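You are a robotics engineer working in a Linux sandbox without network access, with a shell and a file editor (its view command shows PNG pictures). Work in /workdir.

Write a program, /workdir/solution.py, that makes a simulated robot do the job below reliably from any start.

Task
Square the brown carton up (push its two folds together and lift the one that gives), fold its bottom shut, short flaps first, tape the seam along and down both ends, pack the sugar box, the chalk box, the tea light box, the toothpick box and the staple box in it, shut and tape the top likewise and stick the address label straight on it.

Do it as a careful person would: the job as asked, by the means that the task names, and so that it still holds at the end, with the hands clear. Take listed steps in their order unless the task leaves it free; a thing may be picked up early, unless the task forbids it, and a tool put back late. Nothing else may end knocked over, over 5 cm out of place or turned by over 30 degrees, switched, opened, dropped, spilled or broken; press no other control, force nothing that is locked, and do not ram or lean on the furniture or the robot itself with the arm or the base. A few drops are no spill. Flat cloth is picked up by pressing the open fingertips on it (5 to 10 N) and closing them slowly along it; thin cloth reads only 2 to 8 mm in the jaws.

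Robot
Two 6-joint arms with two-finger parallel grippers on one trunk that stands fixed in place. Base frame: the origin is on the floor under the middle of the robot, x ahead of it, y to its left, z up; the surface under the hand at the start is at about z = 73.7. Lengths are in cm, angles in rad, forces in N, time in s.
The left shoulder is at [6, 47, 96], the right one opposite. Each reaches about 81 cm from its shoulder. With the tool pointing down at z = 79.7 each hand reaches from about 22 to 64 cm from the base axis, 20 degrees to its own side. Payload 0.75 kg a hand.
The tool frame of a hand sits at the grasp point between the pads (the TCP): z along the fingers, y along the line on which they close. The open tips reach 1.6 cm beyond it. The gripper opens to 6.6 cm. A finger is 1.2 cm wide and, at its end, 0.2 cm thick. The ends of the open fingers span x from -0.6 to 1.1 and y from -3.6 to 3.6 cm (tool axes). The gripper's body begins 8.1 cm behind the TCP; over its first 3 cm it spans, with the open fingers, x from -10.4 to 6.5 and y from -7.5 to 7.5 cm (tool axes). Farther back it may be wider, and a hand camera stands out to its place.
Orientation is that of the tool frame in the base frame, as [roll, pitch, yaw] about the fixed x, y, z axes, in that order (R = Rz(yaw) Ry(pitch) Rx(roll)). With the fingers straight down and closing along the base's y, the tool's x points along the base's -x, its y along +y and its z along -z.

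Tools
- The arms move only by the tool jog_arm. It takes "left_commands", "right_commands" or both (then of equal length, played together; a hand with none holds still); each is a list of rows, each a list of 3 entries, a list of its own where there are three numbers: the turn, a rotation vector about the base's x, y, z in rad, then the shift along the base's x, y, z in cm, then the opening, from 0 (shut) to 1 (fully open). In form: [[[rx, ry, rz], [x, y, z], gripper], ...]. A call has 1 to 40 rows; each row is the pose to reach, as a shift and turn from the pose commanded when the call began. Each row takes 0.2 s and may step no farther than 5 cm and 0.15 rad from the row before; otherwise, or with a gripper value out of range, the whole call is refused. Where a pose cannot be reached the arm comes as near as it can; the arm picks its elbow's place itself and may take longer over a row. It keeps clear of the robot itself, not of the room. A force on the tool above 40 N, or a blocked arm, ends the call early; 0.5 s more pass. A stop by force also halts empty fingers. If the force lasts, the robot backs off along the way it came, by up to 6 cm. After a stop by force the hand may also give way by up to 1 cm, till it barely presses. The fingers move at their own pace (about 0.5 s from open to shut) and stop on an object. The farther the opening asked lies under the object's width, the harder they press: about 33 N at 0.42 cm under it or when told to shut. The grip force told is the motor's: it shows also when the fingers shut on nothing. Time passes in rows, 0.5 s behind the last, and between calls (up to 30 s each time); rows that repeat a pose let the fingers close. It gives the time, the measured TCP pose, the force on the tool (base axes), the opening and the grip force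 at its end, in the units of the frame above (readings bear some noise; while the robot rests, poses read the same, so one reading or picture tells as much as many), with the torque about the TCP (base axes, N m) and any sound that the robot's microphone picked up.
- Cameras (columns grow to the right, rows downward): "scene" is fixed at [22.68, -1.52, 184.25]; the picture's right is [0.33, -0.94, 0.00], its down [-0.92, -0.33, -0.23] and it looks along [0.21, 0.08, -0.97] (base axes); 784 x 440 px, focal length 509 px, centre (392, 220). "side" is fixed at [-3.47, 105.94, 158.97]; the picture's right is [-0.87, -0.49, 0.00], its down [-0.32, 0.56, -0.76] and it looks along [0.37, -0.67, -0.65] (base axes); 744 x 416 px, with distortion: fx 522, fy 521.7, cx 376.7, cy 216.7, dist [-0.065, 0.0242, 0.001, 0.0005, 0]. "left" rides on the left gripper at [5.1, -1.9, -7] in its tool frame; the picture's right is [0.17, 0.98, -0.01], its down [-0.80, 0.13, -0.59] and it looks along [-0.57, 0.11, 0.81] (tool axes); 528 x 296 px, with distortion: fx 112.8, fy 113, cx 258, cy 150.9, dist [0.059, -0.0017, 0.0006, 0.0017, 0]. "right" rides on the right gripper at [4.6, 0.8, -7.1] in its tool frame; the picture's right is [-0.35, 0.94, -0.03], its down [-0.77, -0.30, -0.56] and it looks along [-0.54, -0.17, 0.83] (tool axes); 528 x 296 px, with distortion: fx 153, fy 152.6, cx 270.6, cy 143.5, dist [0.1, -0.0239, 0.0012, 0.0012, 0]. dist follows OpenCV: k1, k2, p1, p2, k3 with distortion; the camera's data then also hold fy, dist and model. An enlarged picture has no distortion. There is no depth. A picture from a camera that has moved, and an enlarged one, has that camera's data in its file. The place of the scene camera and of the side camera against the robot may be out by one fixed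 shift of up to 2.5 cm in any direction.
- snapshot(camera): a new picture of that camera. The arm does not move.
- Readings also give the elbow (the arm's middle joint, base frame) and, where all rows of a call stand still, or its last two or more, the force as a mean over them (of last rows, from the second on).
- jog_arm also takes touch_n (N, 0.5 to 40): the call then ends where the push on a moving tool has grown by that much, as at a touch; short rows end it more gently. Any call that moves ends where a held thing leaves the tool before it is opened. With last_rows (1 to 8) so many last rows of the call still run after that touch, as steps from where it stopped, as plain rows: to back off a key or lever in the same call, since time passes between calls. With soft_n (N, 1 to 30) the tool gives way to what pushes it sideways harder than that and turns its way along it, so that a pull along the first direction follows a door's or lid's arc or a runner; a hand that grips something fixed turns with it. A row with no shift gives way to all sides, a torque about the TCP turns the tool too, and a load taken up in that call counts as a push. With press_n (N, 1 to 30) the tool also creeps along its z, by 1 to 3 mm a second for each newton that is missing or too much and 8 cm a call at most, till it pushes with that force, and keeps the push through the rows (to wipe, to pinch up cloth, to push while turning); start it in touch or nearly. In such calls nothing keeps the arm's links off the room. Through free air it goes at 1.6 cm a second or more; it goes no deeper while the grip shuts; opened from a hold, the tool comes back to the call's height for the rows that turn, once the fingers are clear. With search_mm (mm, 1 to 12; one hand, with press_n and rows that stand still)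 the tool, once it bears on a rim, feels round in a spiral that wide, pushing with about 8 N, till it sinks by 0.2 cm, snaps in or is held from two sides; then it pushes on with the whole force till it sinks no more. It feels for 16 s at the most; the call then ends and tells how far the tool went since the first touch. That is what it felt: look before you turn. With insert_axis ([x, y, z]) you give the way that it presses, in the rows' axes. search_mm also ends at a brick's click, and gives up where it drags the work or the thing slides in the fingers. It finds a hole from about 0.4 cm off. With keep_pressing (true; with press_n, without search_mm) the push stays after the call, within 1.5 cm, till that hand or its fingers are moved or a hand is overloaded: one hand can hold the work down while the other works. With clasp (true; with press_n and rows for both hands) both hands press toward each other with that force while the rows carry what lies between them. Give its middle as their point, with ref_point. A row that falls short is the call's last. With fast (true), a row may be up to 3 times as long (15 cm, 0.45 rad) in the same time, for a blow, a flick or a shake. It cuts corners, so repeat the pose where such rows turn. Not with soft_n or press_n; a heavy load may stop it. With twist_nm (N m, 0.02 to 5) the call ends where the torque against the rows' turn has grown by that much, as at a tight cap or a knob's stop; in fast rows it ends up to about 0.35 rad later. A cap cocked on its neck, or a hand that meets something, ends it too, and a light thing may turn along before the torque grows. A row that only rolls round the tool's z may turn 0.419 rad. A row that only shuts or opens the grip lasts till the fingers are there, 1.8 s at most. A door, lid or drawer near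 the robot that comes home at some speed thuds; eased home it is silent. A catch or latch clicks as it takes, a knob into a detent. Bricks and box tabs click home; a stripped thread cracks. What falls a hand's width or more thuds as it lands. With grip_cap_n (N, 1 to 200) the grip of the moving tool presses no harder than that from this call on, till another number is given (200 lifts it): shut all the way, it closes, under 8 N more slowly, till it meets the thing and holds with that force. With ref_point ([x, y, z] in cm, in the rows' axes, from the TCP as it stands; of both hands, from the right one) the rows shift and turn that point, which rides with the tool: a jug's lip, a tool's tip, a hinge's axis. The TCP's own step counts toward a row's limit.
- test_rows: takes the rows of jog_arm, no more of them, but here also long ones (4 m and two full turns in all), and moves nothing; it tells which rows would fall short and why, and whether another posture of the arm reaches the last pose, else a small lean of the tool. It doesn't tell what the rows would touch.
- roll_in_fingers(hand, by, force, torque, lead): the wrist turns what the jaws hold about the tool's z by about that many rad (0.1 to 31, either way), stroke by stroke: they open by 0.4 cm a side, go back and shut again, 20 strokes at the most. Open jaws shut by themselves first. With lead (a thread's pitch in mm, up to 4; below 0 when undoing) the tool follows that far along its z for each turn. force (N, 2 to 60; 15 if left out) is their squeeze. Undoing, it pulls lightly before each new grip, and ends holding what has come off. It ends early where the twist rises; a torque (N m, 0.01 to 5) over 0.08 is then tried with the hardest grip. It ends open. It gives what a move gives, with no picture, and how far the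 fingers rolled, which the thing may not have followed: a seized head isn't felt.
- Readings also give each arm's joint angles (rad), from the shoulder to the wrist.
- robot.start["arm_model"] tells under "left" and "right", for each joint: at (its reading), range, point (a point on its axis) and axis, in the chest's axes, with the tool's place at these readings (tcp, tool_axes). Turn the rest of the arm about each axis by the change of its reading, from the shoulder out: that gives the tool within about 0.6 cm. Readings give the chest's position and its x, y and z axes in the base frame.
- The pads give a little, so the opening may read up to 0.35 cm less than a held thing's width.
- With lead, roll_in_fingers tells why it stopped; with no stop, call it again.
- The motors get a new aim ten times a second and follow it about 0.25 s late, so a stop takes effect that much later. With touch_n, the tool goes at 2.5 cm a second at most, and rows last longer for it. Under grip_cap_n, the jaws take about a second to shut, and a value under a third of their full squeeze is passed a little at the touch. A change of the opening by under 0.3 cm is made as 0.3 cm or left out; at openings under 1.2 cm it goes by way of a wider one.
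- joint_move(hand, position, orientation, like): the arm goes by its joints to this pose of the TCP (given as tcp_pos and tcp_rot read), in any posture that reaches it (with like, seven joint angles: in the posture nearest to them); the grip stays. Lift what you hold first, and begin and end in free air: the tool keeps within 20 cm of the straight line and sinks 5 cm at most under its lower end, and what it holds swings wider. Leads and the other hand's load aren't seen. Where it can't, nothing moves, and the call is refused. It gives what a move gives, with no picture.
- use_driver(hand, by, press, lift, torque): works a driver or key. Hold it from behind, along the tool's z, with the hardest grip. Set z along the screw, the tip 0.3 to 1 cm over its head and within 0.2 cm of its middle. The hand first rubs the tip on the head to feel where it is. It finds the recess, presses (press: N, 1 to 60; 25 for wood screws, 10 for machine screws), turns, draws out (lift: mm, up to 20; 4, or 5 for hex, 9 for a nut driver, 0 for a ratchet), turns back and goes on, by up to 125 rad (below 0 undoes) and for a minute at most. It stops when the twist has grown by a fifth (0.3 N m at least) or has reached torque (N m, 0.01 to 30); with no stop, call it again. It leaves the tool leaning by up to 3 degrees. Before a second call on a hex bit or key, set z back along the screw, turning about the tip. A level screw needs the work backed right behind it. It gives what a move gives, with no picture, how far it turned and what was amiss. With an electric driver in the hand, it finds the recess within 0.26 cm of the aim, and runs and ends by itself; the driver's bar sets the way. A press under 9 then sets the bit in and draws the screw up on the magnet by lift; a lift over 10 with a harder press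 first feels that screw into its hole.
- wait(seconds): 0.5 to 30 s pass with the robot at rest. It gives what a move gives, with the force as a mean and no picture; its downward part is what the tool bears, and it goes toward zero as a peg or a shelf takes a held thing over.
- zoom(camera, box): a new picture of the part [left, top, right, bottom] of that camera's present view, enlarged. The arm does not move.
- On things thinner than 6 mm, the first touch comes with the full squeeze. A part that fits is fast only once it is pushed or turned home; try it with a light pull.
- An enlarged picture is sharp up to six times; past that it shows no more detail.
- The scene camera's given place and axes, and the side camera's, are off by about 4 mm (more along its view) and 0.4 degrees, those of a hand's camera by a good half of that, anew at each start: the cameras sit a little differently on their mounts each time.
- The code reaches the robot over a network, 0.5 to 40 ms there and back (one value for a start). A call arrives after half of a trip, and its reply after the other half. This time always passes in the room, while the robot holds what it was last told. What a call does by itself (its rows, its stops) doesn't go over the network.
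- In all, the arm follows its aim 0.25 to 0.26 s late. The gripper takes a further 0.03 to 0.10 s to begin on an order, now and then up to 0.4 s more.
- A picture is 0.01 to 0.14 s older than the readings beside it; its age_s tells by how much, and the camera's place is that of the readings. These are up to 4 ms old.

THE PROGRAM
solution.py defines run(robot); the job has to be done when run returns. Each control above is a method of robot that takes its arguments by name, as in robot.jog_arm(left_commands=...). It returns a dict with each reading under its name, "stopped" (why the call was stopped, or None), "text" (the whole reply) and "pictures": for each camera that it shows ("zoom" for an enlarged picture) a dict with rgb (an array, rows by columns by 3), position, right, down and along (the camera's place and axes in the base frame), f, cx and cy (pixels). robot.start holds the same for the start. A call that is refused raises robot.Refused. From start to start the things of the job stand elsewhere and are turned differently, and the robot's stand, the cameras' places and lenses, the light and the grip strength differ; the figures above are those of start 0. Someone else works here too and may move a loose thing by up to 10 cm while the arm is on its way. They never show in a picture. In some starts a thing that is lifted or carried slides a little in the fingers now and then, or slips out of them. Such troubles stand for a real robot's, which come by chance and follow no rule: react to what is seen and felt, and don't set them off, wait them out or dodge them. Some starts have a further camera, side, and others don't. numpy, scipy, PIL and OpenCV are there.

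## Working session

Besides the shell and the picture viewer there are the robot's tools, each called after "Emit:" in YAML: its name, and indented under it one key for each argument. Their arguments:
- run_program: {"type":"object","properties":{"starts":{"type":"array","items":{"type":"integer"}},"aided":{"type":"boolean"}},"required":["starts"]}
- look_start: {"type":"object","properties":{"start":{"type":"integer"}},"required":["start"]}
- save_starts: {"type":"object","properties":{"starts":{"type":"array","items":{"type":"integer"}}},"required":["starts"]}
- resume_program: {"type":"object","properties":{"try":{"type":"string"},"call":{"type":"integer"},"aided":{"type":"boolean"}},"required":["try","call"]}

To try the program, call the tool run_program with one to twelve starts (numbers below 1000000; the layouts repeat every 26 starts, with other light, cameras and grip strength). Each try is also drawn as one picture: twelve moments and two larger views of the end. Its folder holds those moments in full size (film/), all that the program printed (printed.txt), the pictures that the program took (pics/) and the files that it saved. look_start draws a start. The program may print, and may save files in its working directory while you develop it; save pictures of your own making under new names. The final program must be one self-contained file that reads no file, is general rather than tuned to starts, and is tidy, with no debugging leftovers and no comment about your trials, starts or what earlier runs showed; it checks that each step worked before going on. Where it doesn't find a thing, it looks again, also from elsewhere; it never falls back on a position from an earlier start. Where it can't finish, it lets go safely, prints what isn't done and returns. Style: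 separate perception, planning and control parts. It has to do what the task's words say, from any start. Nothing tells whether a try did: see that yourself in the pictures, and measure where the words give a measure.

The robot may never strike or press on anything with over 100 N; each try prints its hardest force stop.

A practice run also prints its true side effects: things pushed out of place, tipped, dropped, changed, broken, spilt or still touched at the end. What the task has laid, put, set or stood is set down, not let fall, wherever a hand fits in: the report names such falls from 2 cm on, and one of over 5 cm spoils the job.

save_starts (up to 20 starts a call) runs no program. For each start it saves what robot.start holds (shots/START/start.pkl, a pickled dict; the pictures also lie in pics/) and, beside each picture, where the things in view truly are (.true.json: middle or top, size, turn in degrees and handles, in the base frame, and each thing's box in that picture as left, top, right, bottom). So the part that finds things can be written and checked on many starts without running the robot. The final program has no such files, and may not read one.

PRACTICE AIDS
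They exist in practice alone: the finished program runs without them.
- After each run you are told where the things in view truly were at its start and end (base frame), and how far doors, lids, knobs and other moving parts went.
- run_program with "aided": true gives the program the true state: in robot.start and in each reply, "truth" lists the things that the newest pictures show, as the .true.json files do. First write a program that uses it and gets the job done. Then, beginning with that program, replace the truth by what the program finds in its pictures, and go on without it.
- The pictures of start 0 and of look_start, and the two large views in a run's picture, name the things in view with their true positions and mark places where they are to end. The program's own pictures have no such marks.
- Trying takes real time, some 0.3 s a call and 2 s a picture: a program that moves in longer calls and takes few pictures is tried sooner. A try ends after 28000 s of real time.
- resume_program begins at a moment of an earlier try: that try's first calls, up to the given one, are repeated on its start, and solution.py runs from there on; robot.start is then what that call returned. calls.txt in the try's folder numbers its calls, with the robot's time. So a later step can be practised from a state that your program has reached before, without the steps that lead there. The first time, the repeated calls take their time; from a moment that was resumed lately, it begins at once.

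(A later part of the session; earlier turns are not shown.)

```bash
cd /workdir && wc -l src/*.py && cat src/30_plan.py src/31_plan_pack.py
```

```text
  142 src/00_head.py
   32 src/05_arm.py
   89 src/15_things.py
  367 src/20_sight.py
  320 src/30_plan.py
   29 src/31_plan_pack.py
  107 src/32_plan_tape.py
  172 src/40_arms.py
  366 src/50_job.py
  153 src/52_job_tape.py
   58 src/54_job_pack.py
 1835 total


DOWN = tool_axes(-Z, X)
TUCKED = np.array([-0.35, 1.7])  # shoulder and elbow with the hand held high and near
LIFTING_TORQUE, HOLDING_TORQUE = 10.5, 11.0  # N m at the shoulder


class Workplace:
    """What is known of the things on the table."""

    def __init__(self):
        self.table, self.top, self.sign, self.feeder, self.carton = None, None, [], [], []
        self.boxes, self.gun, self.label = {}, None, None

    def solids(self, *without):
        if self.table is None:
            return [PLATFORM, block((15, 100), 90, (60, 83))]
        parts = {name: [apply(T, box_corners(name))] for name, T in self.boxes.items()}
        parts.update(table=[block((15, 100), 90, (self.table - 5, self.table))], platform=[PLATFORM], sign=self.sign,
                     feeder=self.feeder, carton=self.carton, gun=[] if self.gun is None else moved(self.gun, GUN_BLOCKS))
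        return [solid for name, solids in parts.items() if name not in without for solid in solids]

    def bears(self, solids):
        return not (outline_mask(solids) > self.top).any()


def lattice(solids, spacing=1.8):
    """Points that fill six-sided solids."""
    points = []
    for solid in solids:
        grid = solid.reshape(2, 2, 2, 3)
        for axis in range(3):
            a, b = np.moveaxis(grid, axis, 0)
            grid = np.linspace(a, b, int(np.linalg.norm(b - a, axis=-1).max() / spacing) + 2, axis=axis)
        points.append(grid.reshape(-1, 3))
    return np.vstack(points)


def distance(points, blocks):
    """The least distance from points to blocks, below zero inside of them."""
    least = np.inf
    for corners in blocks:
        edges = corners[[4, 2, 1]] - corners[0]
        out = np.abs((points - corners.mean(axis=0)) @ unit(edges).T) - np.linalg.norm(edges, axis=1) / 2
        least = min(least, np.min(np.linalg.norm(np.maximum(out, 0), axis=1) + np.minimum(out.max(axis=1), 0)))
    return least


@lru_cache(maxsize=None)
def hand_points(gap):
    return lattice(hand_solids(gap))


def clearance(poses, gap, blocks, load=()):
    points = np.vstack([hand_points(gap), *load])
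    return distance(np.vstack([apply(T, points) for T in poses]), blocks)


def reachable(hand, poses, burden=(0.0, TIP), margin=0.08, torque=LIFTING_TORQUE):
    return best_margin(hand, poses) > margin and all(shoulder_torque(hand, inverse(hand, T), burden) < torque for T in poses)


def handy(hand, T):
    """Whether a pose is well within reach."""
    return reachable(hand, [T]) and inverse(hand, T)[2] > 0.6


def first(options, missing):
    for option in options:
        return option
    raise Halt(missing)


def joint_steps(hand, corners):
    """Postures, a row's step apart, along straight lines through the joints' space."""
    steps, legs = [corners[0]], []
    for a, b in zip(corners, corners[1:]):
        if a[4] * b[4] < 0:  # the other joints rest while the wrist passes through straight
            straight, bend = a + (b - a) * a[4] / (a[4] - b[4]), 0.15 * np.sign(a[4]) * np.eye(6)[4]
            legs += [(a, straight + bend), (straight + bend, straight - bend)]
            a = straight - bend
        legs.append((a, b))
    for a, b in legs:
        eighths = [forward(hand, q)[0] for q in np.linspace(a, b, 9)]
        rows = max(np.abs(b - a).max() / 0.16, 8 * max(travel_time(A, B, 20, 32) for A, B in zip(eighths, eighths[1:])) / 0.2)
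        steps += list(np.linspace(a, b, int(np.ceil(rows)) + 1)[1:])
    return steps


def route(hand, start, path, gap, blocks, load=()):
    """Postures that lead clear of the blocks to the beginning of a path, in a posture that can follow it."""
    if best_margin(hand, path) == -np.inf:
        raise Halt(f"the {hand} hand cannot reach {path[-1][:3, 3].round()}")
    goal = max(postures(hand, path[0]), key=lambda q: min(posture_margin(hand, path, q), 0.15) + 0.01 * (q[4] * start[4] > 0))
    ways = []
    for tuck in (0, 0.12, 0.25, 0.5, 1):
        steps = joint_steps(hand, [start, *(np.r_[q[0], q[1:3] + tuck * (TUCKED - q[1:3]), q[3:]] for q in (start, goal)), goal])
        poses = [forward(hand, q)[0] for q in steps]
        rooms = [clearance([T], gap, blocks, load) for T in poses]
        needs = [min(4, *(rooms[end] - 0.3 + 0.25 * apart(T, poses[end]) for end in (0, -1))) for T in poses]
        ways.append((min(np.subtract(rooms, needs)), steps))
        if ways[-1][0] >= 0:
            break
    return max(ways, key=lambda way: way[0])[1]


def parked(hand):
    return at([10, SIDE[hand] * 76, 106], tool_axes(-Z, SIDE[hand] * Y))


def viewpoints(hand, target, blocks, count=8):
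    """Poses, as unlike one another as may be, from which a hand's camera sees a target."""
    options = []
    for bearing, tilt, span, roll in product(range(0, 360, 45), (22, 48), (17, 28), range(0, 360, 45)):
        R = rot(Z, bearing) @ rot(Y, tilt) @ DOWN @ rot(Z, roll)
        T = pose(target - span * R[:, 2], R @ rot(Y, 12))
        q = inverse(hand, T)
        if q is not None and posture_margin(hand, [T], q) > 0.25 and np.abs(q[3:]).max() < 2 and clearance([T], FULL_OPENING, blocks) > 6:
            options.append((q * [3, 2, 2, 1, 1.5, 0.5], T))
    chosen = [first(options, f"the {hand} hand has no view of the carton")]
    while len(chosen) < count:
        chosen.append(max(options, key=lambda option: min(np.linalg.norm(option[0] - q) for q, _ in chosen)))
    return [T for _, T in sorted(chosen, key=lambda option: option[0][5])]


def backed(T, by):
    return T @ pose(-by * Z)


def raised(T, by):
    return pose(by * Z) @ T


def box_grip(name, along, depth, pitch, roll=0):
    """The tool's pose in a box's frame, holding it across its width."""
    height = BOXES[name][0][2]
    tips = max(height - depth, 0.55 + 3.3 * abs(sin(roll)) + 0.85 * abs(sin(pitch)))
    return at([along, 0, tips - height / 2], rot(X, roll) @ rot(Y, -pitch) @ DOWN)


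def box_grasps(work, name, box, pitches=(0, 15, -15, 30, -30, 42, 52), along=0.0):
    """The ways, best first, in which the left hand can take a box: the tool's pose, and that in the held box's frame."""
    _, width, height = BOXES[name][0]
    for roll, pitch, depth in product((0, 7, -7, 14, -14), pitches, (2.1, 1.4)):
        if (3.3 + width / 2) * abs(sin(roll)) < height - 1.3:
            poses = [box @ place(0, 0, 0, flip) @ box_grip(name, along, depth, pitch, roll) for flip in (0, 180)]
            for T in sorted(poses, key=lambda T: T[:3, 0] @ (T[:3, 3] - SHOULDER["left"])):
                path = [backed(T, 6), T, raised(T, 5)]
                if reachable("left", path) and clearance(path[:2], FULL_OPENING, work.solids(name)) > 0.3:
                    yield T, box_grip(name, along, depth, pitch)


def needed_room(flat):
    """Where the carton and the hands on it need the table free."""
    return [apply(flat, block((-6, 6), (17, 29.5), (0, 10))), apply(pose(flat[2, 3] * Z), block((18, 55), (-20, 17), (0, 10)))]


def free_spot(work, name, hold, room):
    """The nearest place out of the way where a held box can be set down and later be taken from straight above."""
    box, corners, others = work.boxes[name], box_corners(name), work.solids(name, "table")
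    spots = sorted(product(range(27, 60, 2), range(21, 70, 2)), key=lambda spot: np.linalg.norm(spot - box[:2, 3]))
    points = lattice([corners])
    for reach, (x, y), turn in product((52, 60), spots, (0, 30, -30, 60, -60, 90, -90)):
        outward = np.array([x, y]) - SHOULDER["left"][:2]
        spot = place(x, y, box[2, 3], heading(outward) + turn)
        if np.linalg.norm(outward) < reach and np.hypot(x - BENCH[0], y - BENCH[1]) > 24 \
                and distance(apply(spot, points), room) > 1 and distance(apply(spot, points), others) > 3 \
                and work.bears([apply(spot, corners + 1.5 * np.sign(corners))]) \
                and reachable("left", [spot @ hold, backed(spot @ hold, 6)]) and clearance([spot @ hold], FULL_OPENING, others) > 1:
            return spot
    raise Halt(f"there is no free place for the {name}")


def raking(work, name):
    """A path on which the left fingers reach over a box that lies too far off and draw it nearer."""
    box, (length, width, height) = work.boxes[name], BOXES[name][0]
    outward = heading(box[:3, 3] - SHOULDER["left"])
    for side in sorted(range(0, 360, 90), key=lambda side: abs(wrap(heading(box[:3, 0]) + side - outward)))[:2]:
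        edge = box @ place(0, 0, height / 2, side) @ pose((width if side % 180 else length) / 2 * X)
        for pitch in range(20, 60, 5):
            hook = edge @ at([0.9 * np.tan(np.radians(pitch + 16)) + 0.3, 0, -0.9], rot(Y, -pitch) @ DOWN, [1.1, 0, 1.6])
            path = [raised(hook, 4), hook, pose(-9 * unit(edge[:3, 0] + 0.5 * rot(Z, outward) @ X)) @ hook]
            if reachable("left", path, margin=0.0) and clearance(path[:2], 3.0, work.solids(name, "table")) > 0.3:
                return path
    raise Halt(f"the {name} is out of reach")


FOLD_FINGER = {"left": TIP, "right": TIP - 3.3 * Y}
FOLD_GAP = {"left": 0.0, "right": FULL_OPENING}


def fold_arc(flat, angle):
    """How far the upper wall has come when the carton is open by an angle."""
    return 2 * HALF_WIDTH * ((1 - cos(angle)) * flat[:3, 1] + sin(angle) * Z)


def centring(flat):
    """The shift that brings the opened carton between the arms."""
    return -np.clip(flat[1, 3] + 7, 0, 12) * flat[:3, 1]


def on_fold(hand, flat, start, angle):
    """The pose of a hand that began at start on its fold, with the carton opened by an angle."""
    late = np.clip((angle - 30) / 60, 0, 1)
    by = min(late, 0.25) * Z if hand == "left" else fold_arc(flat, angle) - 0.52 * Z
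    turn = rot(flat[:3, 0], -SIDE[hand] * 16 * min(1, 1.5 * late))
    return at(apply(start, FOLD_FINGER[hand]) + by + late * centring(flat), turn @ start[:3, :3], FOLD_FINGER[hand])


def on_upper_wall(flat):
    """The left hand on the middle of the square carton's upper wall."""
    poses = (flat @ at([0, 8.3, 2 * (HALF_WIDTH + BOARD)], rot(X, -35) @ rot(Y, -pitch) @ DOWN) for pitch in range(0, 51, 5))
    return first((T for T in poses if handy("left", raised(T, 2))), "the opened carton is out of reach")


def beside_fold(hand, flat):
    """The pose of a hand with its fingertip on the table at its fold of the flat carton."""
    lean = -27 if hand == "left" else 15
    poses = (flat @ at(SIDE[hand] * 17.3 * Y, rot(X, lean) @ rot(Y, -pitch) @ DOWN, FOLD_FINGER[hand]) for pitch in sorted(range(-20, 51, 5), key=abs))
    return first((T for T in poses if all(handy(hand, on_fold(hand, flat, T, angle)) for angle in (2, 45, 90))),
                 f"the carton's {hand} fold is out of reach")


def swung(hand, T, by, held=TIP):
    """A pose turned about the arm's first joint alone, which keeps its height, till a point of the tool has gone so far that way."""
    angle = by @ by / (np.cross(Z, apply(T, held) - SHOULDER[hand]) @ by)
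    return pose(SHOULDER[hand], rz(angle)) @ pose(-SHOULDER[hand]) @ T


def off_fold(hand, flat, start):
    return swung(hand, start, SIDE[hand] * 1.6 * flat[:3, 1], FOLD_FINGER[hand])


def clear_of_gun(flat, gun, room=0.5):
    """The flat carton's frame, shifted along the folds to where the right hand keeps clear of the tape gun; None if it can't."""
    for along in (0, -1.6, 1.6, -3.2, 3.2):
        shifted = flat @ pose(along * X)
        start = beside_fold("right", shifted)
        path = [raised(off_fold("right", flat, start), up) for up in (0, 3, 6)] + [start, raised(start, 3)]
        if clearance(path, FULL_OPENING, moved(gun, GUN_BLOCKS)) > room:
            return shifted
    return None


def gun_push(work, flat):
    """A path on which the right fingers push the tape gun away from the carton's fold; None if it isn't in the way."""
    if clear_of_gun(flat, work.gun) is not None:
        return None
    roll = apply(work.gun, GUN_ROLL.mean(axis=0))
    for far, aside in product(range(2, 12), (0, 20, -20, 40, -40, 60, -60)):
        turn = rot(Z, heading(-flat[:3, 1]) + aside)
        way, goal = turn @ X, pose(far * turn @ X) @ work.gun
        if distance(lattice(moved(goal, GUN_BLOCKS)), work.solids("gun", "table")) > 0.8 and work.bears([apply(goal, GUN_ROLL)]) \
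                and clear_of_gun(flat, goal, 1.3) is not None:
            for lean in (0, 15, 30):
                touch = at(roll - 5.1 * way, rot(np.cross(roll - SHOULDER["right"], Z), lean) @ turn @ DOWN, [-0.6, 0, 1.6])
                behind = pose(-2.5 * way) @ touch
                path = [raised(behind, 6), behind, pose(far * way) @ touch]
                if reachable("right", path):
                    return path
    raise Halt("the tape gun lies in the way and has no room to go to")


BENCH = (36.0, 0.5, 45.0)  # x, y and yaw at which both hands can work on the upright carton


def lying(ground, foot=0.0, turned=0, up=0.0):
    """The carton's frame over its place on the table, as it is turned from lying on a long wall to standing."""
    return ground @ pose(((HALF_WIDTH + BOARD) * cos(turned) + foot * sin(turned) + up) * Z, rot(Y, turned - 90))


def flap_grip(hand, pitch, splay=0.0, along=3.0):
    """A hand holding its short flap, in the carton's frame."""
    s = SIDE[hand]
    return pose([0, s * HALF_LENGTH, SHORT_HINGE], rot(X, -s * splay)) @ at([along, s * BOARD / 2, 4.8], rot(Y, pitch) @ DOWN)


def upending(hand, tube, middle, foot):
    """A hand's path to its short flap of the lying carton, and on till the carton stands over the middle place."""
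    for splay in (0, 8, 15, 22):
        turning = [lying(blend(tube, middle, share), foot, 90 * share, 2) @ flap_grip(hand, 38, splay + (15 - splay) * share)
                   for share in np.linspace(0, 1, 7)]
        grip = raised(turning[0], -2)
        approach = [raised(backed(grip, 6), 3), backed(grip, 6), grip]
        if reachable(hand, approach + turning, margin=0.05):
            return approach, turning + [raised(turning[-1], -1.5)]
    raise Halt(f"the lying carton is out of the {hand} hand's reach")


def short_flap_push(hand, angle, radius=5.0):
    s = SIDE[hand]
    R = rot(Y, np.interp(angle, [40, 100], [-18, 0])) @ rot(X, -s * np.interp(angle, [0, 40, 90, 135], [12, 20, 20, 6]))
    return at(apply(pose([0, s * HALF_LENGTH, SHORT_HINGE], rot(X, s * angle)), [0, s * BOARD, radius]),
              R @ tool_axes(-Z, [cos(35), s * sin(35), 0]))


def spanning(up):
    """The open right hand with a fingertip on each short flap."""
    return at([-0.8, 0.95, 3.3 + up], rot(Y, np.interp(up, [3, 8], [0, -15])) @ rot(X, 16) @ DOWN)


def far_flap_grip(angle, back=0.0, up=0.0):
    return pose([HALF_WIDTH, 0, LONG_HINGE + up], rot(Y, -angle)) @ at([BOARD / 2, 7.8 + back, 5.8], tool_axes([0, -cos(15), -sin(15)], -Z))


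def near_flap_push(angle, radius=5.6):
    lean = np.interp(angle, [-70, -18, 10, 65], [42, 18, 18, 35])
    R = rot(Z, -45) @ tool_axes([0, sin(lean), -cos(lean)], -Z)
    return at(apply(pose([-HALF_WIDTH, 8.5, LONG_HINGE], rot(Y, angle)), [-BOARD / 2, 0, radius]), R, [-0.6, -3.3 * np.sign(R[0, 1]), 1.6])


def pivoting(hand, ground, x, z, out):
    """A shut hand with its fingertips at an end wall of the carton, which stands over a place on the table."""
    s = SIDE[hand]
    return ground @ at([x, s * (HALF_LENGTH + BOARD + 0.2 + out), z], rot(Y, -14) @ rot(X, -s * 30) @ DOWN)


def bench_room(table):
    """Where the carton is turned over."""
    return [block((18, 55), (-17, 17), (table, table + 10))]


# Where each box is set in the carton (x, y, height of its underside), and how far off its middle it is held.
# The first two are then pushed to the ends and the others are stacked between them, clear of the short flaps' sweep.
PACKING = {"toothpick box": (-0.7, 2.0, -4.3, 0), "tea light box": (-0.7, -2.0, -4.3, 0), "sugar box": (-0.7, 0, -4.4, 0),
           "chalk box": (-0.4, 0, -0.8, 0), "staple box": (1.6, 0, 1.4, 1.5)}
BOX_WEIGHT, SPLAYED = 1.5, (0, 0, -58, 0)


def splaying(angle, up=0.0):
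    """The shut right hand on the inside of the near long flap."""
    return at(apply(pose([-HALF_WIDTH, 7, LONG_HINGE + up], rot(Y, angle)), 5.6 * Z), rot(Y, 8) @ tool_axes(-Z, -Y))


def packed(name):
    """A box's pose in the carton as it is let go."""
    x, y, underside, _ = PACKING[name]
    return place(x, y, underside + BOXES[name][0][2] / 2, 180)


def way_in(tool):
    """The left hand's path from over the open flaps down to a pose in the carton."""
    x, R = tool[0, 3], tool[:3, :3]
    return [pose([x - 0.7, 1.5, 18.5], rot(X, -14) @ R), pose([x - 0.7, 0, 7.5], R), raised(tool, 2), tool]


def shoving(side):
    """The left hand's path down beside a box in the carton's middle and, with the fingers opened there, toward that end."""
    return [at([-0.7, side * y, z], tool_axes(-Z, -X)) for y, z in ((1.8, 0.8), (-1.9, 0.8), (-1.9, -2.9), (0, -2.9), (1.5, -2.9), (0, -2))]
```

```bash
cd /workdir && cat src/50_job.py src/54_job_pack.py exp/m3.py
```

```text
def check(condition, failure):
    if not condition:
        raise Halt(failure)


class Job:
    """The steps of the job."""

    def __init__(self, robot):
        self.arms, self.work = Arms(robot), Workplace()
        self.sight, self.overview = Sight(robot, self.arms), None
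        self.flat = self.tube = self.carton = self.gun_home = None
        self.foot = LONG_HINGE + FLAP

    def travel(self, load=(), tries=3, **paths):
        """Brings the hands through free air to the beginnings of their paths."""
        arms, blocks = self.arms, self.work.solids()
        for hand in set(HANDS) - set(paths):
            blocks = blocks + moved(arms.base[hand], arm_solids(hand, arms.joints(hand), arms.opening(hand)))
        routes = {hand: route(hand, arms.solve(hand, arms.aim[hand], arms.joints(hand)), [inv(arms.base[hand]) @ T for T in path],
                              arms.gap[hand], moved(inv(arms.base[hand]), blocks), load) for hand, path in paths.items()}
        try:
            arms.follow(**routes)
        except FellShort:
            check(tries > 1, "an arm could not get to its place")
            self.travel(load, tries - 1, **paths)

    def park(self, *hands):
        away = {hand: [parked(hand)] for hand in hands or HANDS if apart(self.arms.aim[hand], parked(hand)) > 4}
        if away:
            self.travel(**away)

    def look_over_table(self):
        self.park()
        self.overview = self.sight.look([block((22, 78), (-72, 66), (74, 78))], 0, 0.1)
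        return self.overview

    def views(self):
        yield self.overview
        yield self.look_over_table()
        for hand, y in product(HANDS, (45, 15)):
            self.travel(**{hand: [pose([38, SIDE[hand] * y, 104], DOWN)]})
            view = self.sight.from_hand(hand)
            self.park()
            yield view

    def seek(self, name, find):
        """Finds a thing in the latest overview, else in a new one, else from the hands."""
        return first((T for T in map(find, self.views()) if T is not None), f"the {name} is nowhere to be seen")

    def seek_boxes(self, names):
        work = self.work
        work.boxes = {name: self.seek(name, lambda view: find_box(view, name, work.table, work.top)) for name in names}

    def survey(self):
        """Finds all things while the carton lies flat."""
        work = self.work
        self.look_over_table()
        self.flat = self.seek("carton", lambda view: find_flat_carton(view, *((74, 3) if work.table is None else (work.table,))))
        work.table, work.carton = self.flat[2, 3], [apply(self.flat, FLAT_CARTON)]
        work.top = find_table(self.overview, work.table)
        self.seek_boxes(BOXES)
        work.gun = self.seek("tape gun", lambda view: find_gun(view, work.table))
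        work.label = self.seek("label", lambda view: find_label(view, work.table))
        work.feeder = [apply(work.label, FEEDER)]
        others = self.overview.paint([apply(T, box_corners(name) * 1.2) for name, T in work.boxes.items()] + work.feeder)
        work.sign = find_sign(self.overview, work.table, work.top > self.overview.plan(others, work.table))

    def calibrate(self):
        """Learns where the hands truly are, and where the scene camera is, from views of the flat carton."""
        arms = self.arms
        self.survey()
        for hand in HANDS:
            found = first((found for found in map(self.measure_arm, [hand] * 3) if found), f"the {hand} arm could not be measured")
            arms.zero[hand], arms.base[hand], arms.mount[hand] = found
            arms.aim[hand] = arms.pose(hand)
        middle = pose(np.mean([SHOULDER[hand] - apply(arms.base[hand], SHOULDER[hand]) for hand in HANDS], axis=0))
        self.sight.correction, self.work.table = middle, self.work.table + middle[2, 3]
        for hand in HANDS:
            arms.base[hand], arms.aim[hand] = middle @ arms.base[hand], middle @ arms.aim[hand]
        self.survey()
        self.gun_home = self.work.gun

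    def measure_arm(self, hand):
        looks, before = [], self.flat
        for T in viewpoints(hand, before[:3, 3], self.work.solids()):
            self.travel(**{hand: [T]})
            self.arms.call("wait", seconds=0.5)
            looks.append((self.arms.joints(hand), self.sight.from_hand(hand).hide([apply(self.work.gun, GUN_ROLL)], 2)))
        self.park()
        return fit_arm(hand, looks, before) if self.flat_unmoved() else None

    def flat_unmoved(self):
        now = fit_flat_carton(self.sight.look(self.work.carton), self.flat, 0.001)
        if now is not None and apart(now, self.flat) < 0.4:
            return True
        self.survey()
        return False

    def take_box(self, name, **limits):
        """Grips a box with the left hand and lifts it. Returns the tool's pose in the box's frame, or None if it didn't work."""
        arms, work = self.arms, self.work
        arms.gap["left"], hovering = FULL_OPENING, None
        for _ in range(4):
            grasp, hold = next(box_grasps(work, name, work.boxes[name], **limits), (None, None))
            if grasp is None:
                return None
            if hovering is not None and travel_time(grasp, hovering, 1.5, 17) < 1:
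                break
            self.travel(left=[backed(grasp, 6), grasp])
            arms.settle("left")
            hovering, box = grasp, find_box(self.sight.from_hand("left"), name, work.table, work.top)
            if box is None:
                return None
            work.boxes[name] = box
        stopped = arms.go("left", [backed(grasp, 4), grasp], speed=7)
        if not stopped:
            arms.go("left", gap=0, hold=4, grip_cap_n=14)
        if stopped or not self.holds_box(name):
            arms.go("left", gap=FULL_OPENING, hold=3)
            arms.go("left", backed(grasp, 6))
            return None
        arms.go("left", raised(grasp, 4.5), speed=8)
        return hold if self.holds_box(name) else None

    def holds_box(self, name):
        return abs(self.arms.opening("left") + 0.1 - BOXES[name][0][1]) < 0.45

    def set_box_aside(self, name, room):
        """Takes a box, or first draws it within reach, and sets it down on a free spot."""
        arms, work = self.arms, self.work
        if next(box_grasps(work, name, work.boxes[name]), None) is None:
            path, arms.gap["left"] = raking(work, name), 3.0
            self.travel(left=path)
            arms.settle("left")
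            arms.go("left", path[1:] + [raised(blend(path[2], path[1], 0.1), 6)], speed=6)
            return False
        hold = self.take_box(name)
        if hold is None:
            return False
        spot = free_spot(work, name, hold, room)
        self.travel(left=[raised(spot @ hold, 4.5), spot @ hold], load=[apply(inv(hold), box_corners(name))])
        if not self.holds_box(name):
            return False
        arms.go("left", raised(spot @ hold, 0.1), speed=6)
        arms.go("left", gap=FULL_OPENING, hold=2)
        arms.go("left", backed(spot @ hold, 6), grip_cap_n=200)
        work.boxes[name] = spot
        return True

    def make_room(self):
        """Moves boxes and tape gun out of the way of the hands that will open the carton."""
        arms, work = self.arms, self.work
        for _ in range(14):
            room = needed_room(self.flat)
            crowding = [name for name, T in work.boxes.items() if distance(lattice([apply(T, box_corners(name))]), room) < 0]
            crowding.sort(key=lambda name: np.linalg.norm(work.boxes[name][:3, 3] - SHOULDER["left"]))
            if crowding:
                if not self.set_box_aside(crowding[0], room):
                    self.survey()
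                continue
            path = gun_push(work, self.flat)
            if path is None:
                return
            arms.gap["right"] = 4.0
            self.travel(right=path)
            arms.go("right", path[1:] + [blend(path[2], path[1], 0.4), raised(blend(path[2], path[1], 0.4), 6)], speed=5)
            self.survey()
        raise Halt("the things round the carton could not be moved aside")

    def find_carton(self, guess, shape, spread=()):
        """Looks at the opened carton, which should be near the guess and have this shape. None if it isn't so."""
        for margin in (7, 18):
            view = self.sight.look(moved(guess, shape(*[0] * len(spread))), margin)
            found = fit_carton(view, guess, shape, spread)
            if found and apart(found[0], guess) < margin - 2:
                self.work.carton = moved(found[0], shape(*found[1]))
                return found
        return None

    def fold_tip(self, hand):
        return apply(self.arms.pose(hand), FOLD_FINGER[hand])

    def touch_folds(self, heights):
        """Sets a fingertip of each hand against its fold, at a height over the table. Returns the hands' poses."""
        arms = self.arms
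        for _ in range(3):
            self.make_room()
            starts = both(lambda hand: beside_fold(hand, clear_of_gun(self.flat, self.work.gun)))
            beside = both(lambda hand: off_fold(hand, self.flat, starts[hand]))
            arms.gap.update(FOLD_GAP)
            self.travel(**both(lambda hand: [raised(beside[hand], 7), starts[hand], on_fold(hand, self.flat, starts[hand], 90)]))
            if self.flat_unmoved():
                break
        arms.move(**both(lambda hand: raised(beside[hand], 0.6)), speed=8, hold=1)
        table = {}
        for _ in range(8):
            if len(table) < 2:
                arms.move(**{hand: raised(arms.aim[hand], -0.35) for hand in HANDS if hand not in table})
                table = {hand: self.fold_tip(hand)[2] for hand in HANDS if arms.upward_force(hand) > 7} | table
        check(len(table) == 2, "the fingertips did not find the table")
        for _ in range(10):
            low = both(lambda hand: table[hand] + heights[hand] - self.fold_tip(hand)[2])
            if max(low.values()) > 0.06:
                arms.move(**{hand: raised(arms.aim[hand], max(0.12, low[hand])) for hand in HANDS if low[hand] > 0.06}, speed=2)
        arms.drag = both(lambda _: np.zeros(6))
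        arms.move(**both(lambda hand: starts[hand] @ inv(beside[hand]) @ arms.aim[hand]), speed=2)
        return both(lambda hand: at(self.fold_tip(hand), starts[hand][:3, :3], FOLD_FINGER[hand]))

    def push_folds(self, starts, steps):
        """Pushes the folds together; each step is an angle of the carton and a force. Returns how far apart they are."""
        along, across = self.flat[:3, :2].T
        for angle, force in steps:
            self.arms.move(**both(lambda hand: on_fold(hand, self.flat, starts[hand], angle)), speed=3.5,
                           push=both(lambda hand: -SIDE[hand] * force * rot(along, -0.41 * angle) @ across))
        return np.linalg.norm(self.fold_tip("left") - self.fold_tip("right"))

    def open_carton(self):
        """Pushes the folds together and lifts the right one till the walls stand square."""
        for height in (1.0, 1.15, 0.85, 1.0, 1.25, 0.75):
            starts = self.touch_folds({"left": 0.2, "right": height})
            width = self.push_folds(starts, [(2, 5)])
            if self.push_folds(starts, [(5, 22), (12, 20), (22, 16), (30, 6), (40, 5)]) < width - 1:
                self.push_folds(starts, [(55, 4), (72, 4), (90, 3)])
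                self.flat = pose(centring(self.flat)) @ self.flat
                return
            self.push_folds(starts, [(30, 4), (15, 4), (2, 0)])
            self.arms.move(**both(lambda hand: backed(self.arms.aim[hand], 5)))
            self.survey()
        raise Halt("the carton's folds did not give")

    def square_up(self):
        """Opens the carton and leans it over so far that it springs back square."""
        self.open_carton()
        arms, flat, across = self.arms, self.flat, self.flat[:3, 1]
        arms.go("right", push=3 * across - 8 * Z)
        arms.bear("right", 10)
        top = on_upper_wall(flat)
        arms.go("left", [backed(arms.aim["left"], 6), pose(14 * across + 2.5 * Z) @ top, raised(top, 2.5), raised(top, 0.3)], push=0 * Z)
        check(arms.bear("left", 11), "the carton did not open")
        arms.move(right=backed(arms.aim["right"], 6), push={"right": 0 * Z, "left": 2 * across - 4 * Z}, speed=6)
        leaning = [pose(fold_arc(flat, angle) - fold_arc(flat, 90)) @ arms.aim["left"] for angle in range(89, 135, 9)]
        arms.go("left", leaning, push=-4 * Z, speed=5)
        arms.call("wait", seconds=8)
        arms.go("left", leaning[::-1] + [raised(leaning[0], 3)], push=0 * Z, speed=6)
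        self.see_tube(flat @ pose(8.5 * Y))

    def grip_flaps(self, paths):
        """Goes along the paths, shuts the fingers and checks that each hand has a flap."""
        self.arms.move(**paths, speed=7)
        self.arms.move(gap=dict.fromkeys(paths, 0), hold=4, grip_cap_n=200)
        check(all(0.08 < self.arms.opening(hand) < 0.9 for hand in paths), "a flap was missed")

    def stand_up(self):
        """Takes the lying carton by the two short flaps that face the robot and stands it on the bench place."""
        arms, bench = self.arms, place(*BENCH[:2], self.work.table + self.foot, BENCH[2])
        middle, approach, turning = pose([35, 0, self.work.table]), {}, {}
        upright = lying(middle, self.foot, 90, 0.5)
        for hand in HANDS:
            approach[hand], turning[hand] = upending(hand, self.tube, middle, self.foot)
        arms.gap.update(both(lambda _: 6.0))
        self.travel(**both(lambda hand: approach[hand] + turning[hand]))
        self.grip_flaps(approach)
        arms.move(**turning, speed=7)
        arms.move(gap=both(lambda _: 3.5), hold=3)
        holds = both(lambda hand: flap_grip(hand, -15, 5, 1))
        self.grip_flaps(both(lambda hand: upright @ holds[hand]))
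        arms.move(**both(lambda hand: [raised(blend(upright, raised(bench, 0.5), share), up) @ holds[hand]
                                       for share, up in ((0, 1.5), (0.33, 1.5), (0.66, 1.5), (1, 1.5), (1, 0.2))]), speed=8)
        arms.move(gap=both(lambda _: 3), hold=3)
        arms.move(**both(lambda hand: raised(bench @ holds[hand], 4.5)), speed=6)
        self.carton = bench
        self.see_carton((0, -8, 0, -8))

    def see_carton(self, flaps):
        """Finds the upright carton, whose upper flaps should stand at about these angles, and returns their angles."""
        found = self.find_carton(self.carton, lambda shear, *more: carton_panels(np.add(flaps, more), self.foot > LID + 1, shear), [4] + [25] * 4)
        check(found, "the carton does not stand as it should")
        self.carton = found[0]
        return np.add(flaps, found[1][1:])

    def fold_short_flaps(self):
        """Folds both short flaps well past shut, so that they stay mostly down."""
        arms, carton = self.arms, self.carton

        def pushing(*angles, up=0.0):
            return both(lambda hand: [raised(carton @ short_flap_push(hand, angle), up) for angle in angles])

        arms.move(**pushing(-20, up=4.5), gap=both(lambda _: 0), speed=8)
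        arms.move(**pushing(-20), speed=8)
        for angles in ((0, 20, 40), (60, 80, 100), (120, 135)):
            arms.move(**pushing(*angles), push=both(lambda hand: -3 * (SIDE[hand] * cos(angles[-1]) * carton[:3, 1] + sin(angles[-1]) * Z)), speed=8)
        arms.call("wait", seconds=12)
        arms.move(**pushing(120, 90), push=both(lambda _: 0 * Z), speed=8)
        arms.move(**pushing(60), speed=8)
        arms.move(**pushing(20, up=5), speed=8)
        self.see_carton((0, 70, 0, 70))

    def fold_long_flaps(self):
        """Holds the short flaps down, folds the far long flap over them, then the near one over all three."""
        arms, carton = self.arms, self.carton

        def far(*how):
            return carton @ far_flap_grip(*how)

        def near(angle, up=0.0):
            return raised(carton @ near_flap_push(angle), up)

        arms.shift("left", 8 * carton[:3, 1], gap=5)
        self.travel(left=[far(0, 8, 4), far(0), far(40), far(80)])
        arms.move([far(0, 8, 4), far(0, 5)], [carton @ spanning(10), carton @ spanning(8)], gap={"right": FULL_OPENING})
        self.grip_flaps({"left": far(0)})
        arms.go("right", carton @ spanning(0), speed=6)
        arms.go("left", [far(15), far(30), far(45)], speed=5)
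        arms.move([far(45), far(68)], [carton @ spanning(4), carton @ spanning(10)], speed=6)
        arms.go("left", far(80))
        self.work.carton = moved(carton, carton_panels((80, 90, 0, 90)))
        self.travel(right=[near(-18, 5), near(90)])
        arms.go("right", near(-18))
        for angles in ((0, 20), (40, 55), (68, 80)):
            level = 6 * cos(angles[-1]) * carton[:3, 0]
            arms.move(right=[near(angle) for angle in angles], push={"right": level - 6 * sin(angles[-1]) * Z, "left": -level}, speed=5)
        arms.move(gap={"left": 1.5}, push={"right": -9 * Z, "left": 0 * Z}, hold=2)
        arms.go("left", far(78, 6), speed=5)
        arms.go("right", [near(85), near(90, -0.4)], speed=3, push=-18 * Z)
        arms.go("left", pose(8 * Z + 4 * carton[:3, 0]) @ far(40, 10))
        arms.call("wait", seconds=12)
        arms.go("right", [near(90, 3), near(90, 9)], speed=5, push=0 * Z)
        self.work.carton = moved(carton, carton_panels((50, 85, 50, 85)))
        self.park()
        self.see_carton((50, 85, 50, 85))

    def holds_gun(self):
        return 1.6 < self.arms.opening("right") < 2.6

    def take_gun(self):
        """Grips the tape gun's handle and lets the gun swing in the fingers till it hangs across them."""
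        arms, work = self.arms, self.work
        path = gun_lift(work.gun)
        check(path, "the tape gun is out of reach")
        arms.gap["right"] = 4.8
        self.travel(right=[backed(path[0], 8), *path])
        arms.settle("right")
        arms.go("right", path[0], speed=6)
        arms.go("right", gap=0, hold=4, grip_cap_n=15)
        check(self.holds_gun(), "the tape gun's handle was missed")
        self.hold_gun(TAPING_HOLD)
        work.gun = None
        arms.go("right", path[1:], speed=8)
        self.travel(right=[aloft(25, 20)])
        self.travel(right=[aloft(25, 90), aloft(25, 140)])
        arms.go("right", aloft(25, 137), hold=3)
        arms.go("right", hold=2, grip_cap_n=200)

    def hold_gun(self, grip):
        """Notes the tool's pose in the frame of the gun that it holds."""
        self.gun_hold = grip
        self.arms.burden["right"], self.arms.contact["right"] = gun_burden(grip), apply(inv(grip), ROLLER)

    def pinch_far_flap(self, angle):
        arms, carton = self.arms, self.carton
        arms.gap["left"] = 5
        self.travel(left=[carton @ far_flap_grip(*how) for how in ((angle, 8, 4), (angle,), (40,), (80,))])
        self.grip_flaps({"left": [carton @ far_flap_grip(angle, back) for back in (5, 0)]})

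    def splay_near_flap(self):
        """Bends the near long flap outward, so that the left hand's camera bracket finds room over it."""
        arms, carton = self.arms, self.carton
        arms.shift("left", 8 * carton[:3, 1] + 2 * Z)
        self.pinch_far_flap(0)
        arms.gap["right"] = 0.0
        self.travel(right=[carton @ splaying(20, 6), carton @ splaying(-95)])
        arms.go("right", carton @ splaying(20), speed=8)
        for angles in ((0, -20, -40), (-60, -80, -98)):
            outward = -5 * cos(angles[-1]) * carton[:3, 0]
            arms.move(right=[carton @ splaying(angle) for angle in angles], speed=5,
                      push={"right": outward + 5 * sin(angles[-1]) * Z, "left": -outward / 2 - 6 * Z})
        arms.call("wait", seconds=12)
        arms.go("right", [carton @ splaying(-70), carton @ splaying(-40), carton @ splaying(-40, 8)], push=0 * Z, speed=6)
        arms.go("left", gap=4, push=0 * Z, hold=2)
        arms.go("left", [carton @ far_flap_grip(0, 6), carton @ far_flap_grip(0, 8, 4)], speed=8)
        self.park()
        check(self.see_carton(SPLAYED)[2] < -40, "the near flap did not stay open")

    def pack_box(self, name):
        """Sets a box in its place in the carton. False if it didn't get there."""
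        arms, work = self.arms, self.work
        hold = self.take_box(name, pitches=(0,), along=PACKING[name][3])
        if hold is None:
            return False
        path, side = [self.carton @ T for T in way_in(packed(name) @ hold)], np.sign(PACKING[name][1])
        del work.boxes[name]
        arms.burden["left"] = (BOX_WEIGHT, TIP)
        self.travel(left=path, load=[apply(inv(hold), box_corners(name))])
        arms.go("left", path[1], speed=8)
        arms.settle("left")
        arms.go("left", path[2:], speed=5)
        arms.burden["left"] = (0.0, TIP)
        arms.go("left", gap=min(FULL_OPENING, BOXES[name][0][1] + 1.4), hold=2)
        if side:
            shove = [self.carton @ T for T in shoving(side)]
            arms.go("left", shove[0], speed=6)
            arms.go("left", shove[1], gap=0, hold=3, grip_cap_n=200)
            arms.go("left", shove[2:4], speed=4)
            for gap in (2.2, 4.4, FULL_OPENING):
                arms.go("left", gap=gap)
            arms.go("left", shove[4:], speed=3)
        arms.go("left", path[1::-1] if side else path[2::-1], speed=8, grip_cap_n=200)
        self.park()
        return True

    def pack(self):
        work = self.work
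        for index, name in enumerate(PACKING):
            for _ in range(6):
                self.look_over_table()
                self.see_carton(SPLAYED)
                self.seek_boxes(list(PACKING)[index:])
                if next(box_grasps(work, name, work.boxes[name], (0,), PACKING[name][3]), None) is None:
                    self.set_box_aside(name, work.carton)
                elif self.pack_box(name):
                    break
def main(robot):
    j=begin(robot,('091',279)); A=j.arms
    j.splay_near_flap(); ck('splay')
    _p=Job.pack_box
    def pb(s,n):
        r=_p(s,n); s.sight.look(s.work.carton); log(n,r,*[(apply(inv(s.carton),t['centre']),int(wrap(t['yaw']-heading(s.carton[:3,0]),180)),t['tilt']) for m,t in SPY.fresh.items() if m==n]); return r
    Job.pack_box=pb
    j.pack(); keep(j.sight.look(j.work.carton),'a'); ck('packed')
```

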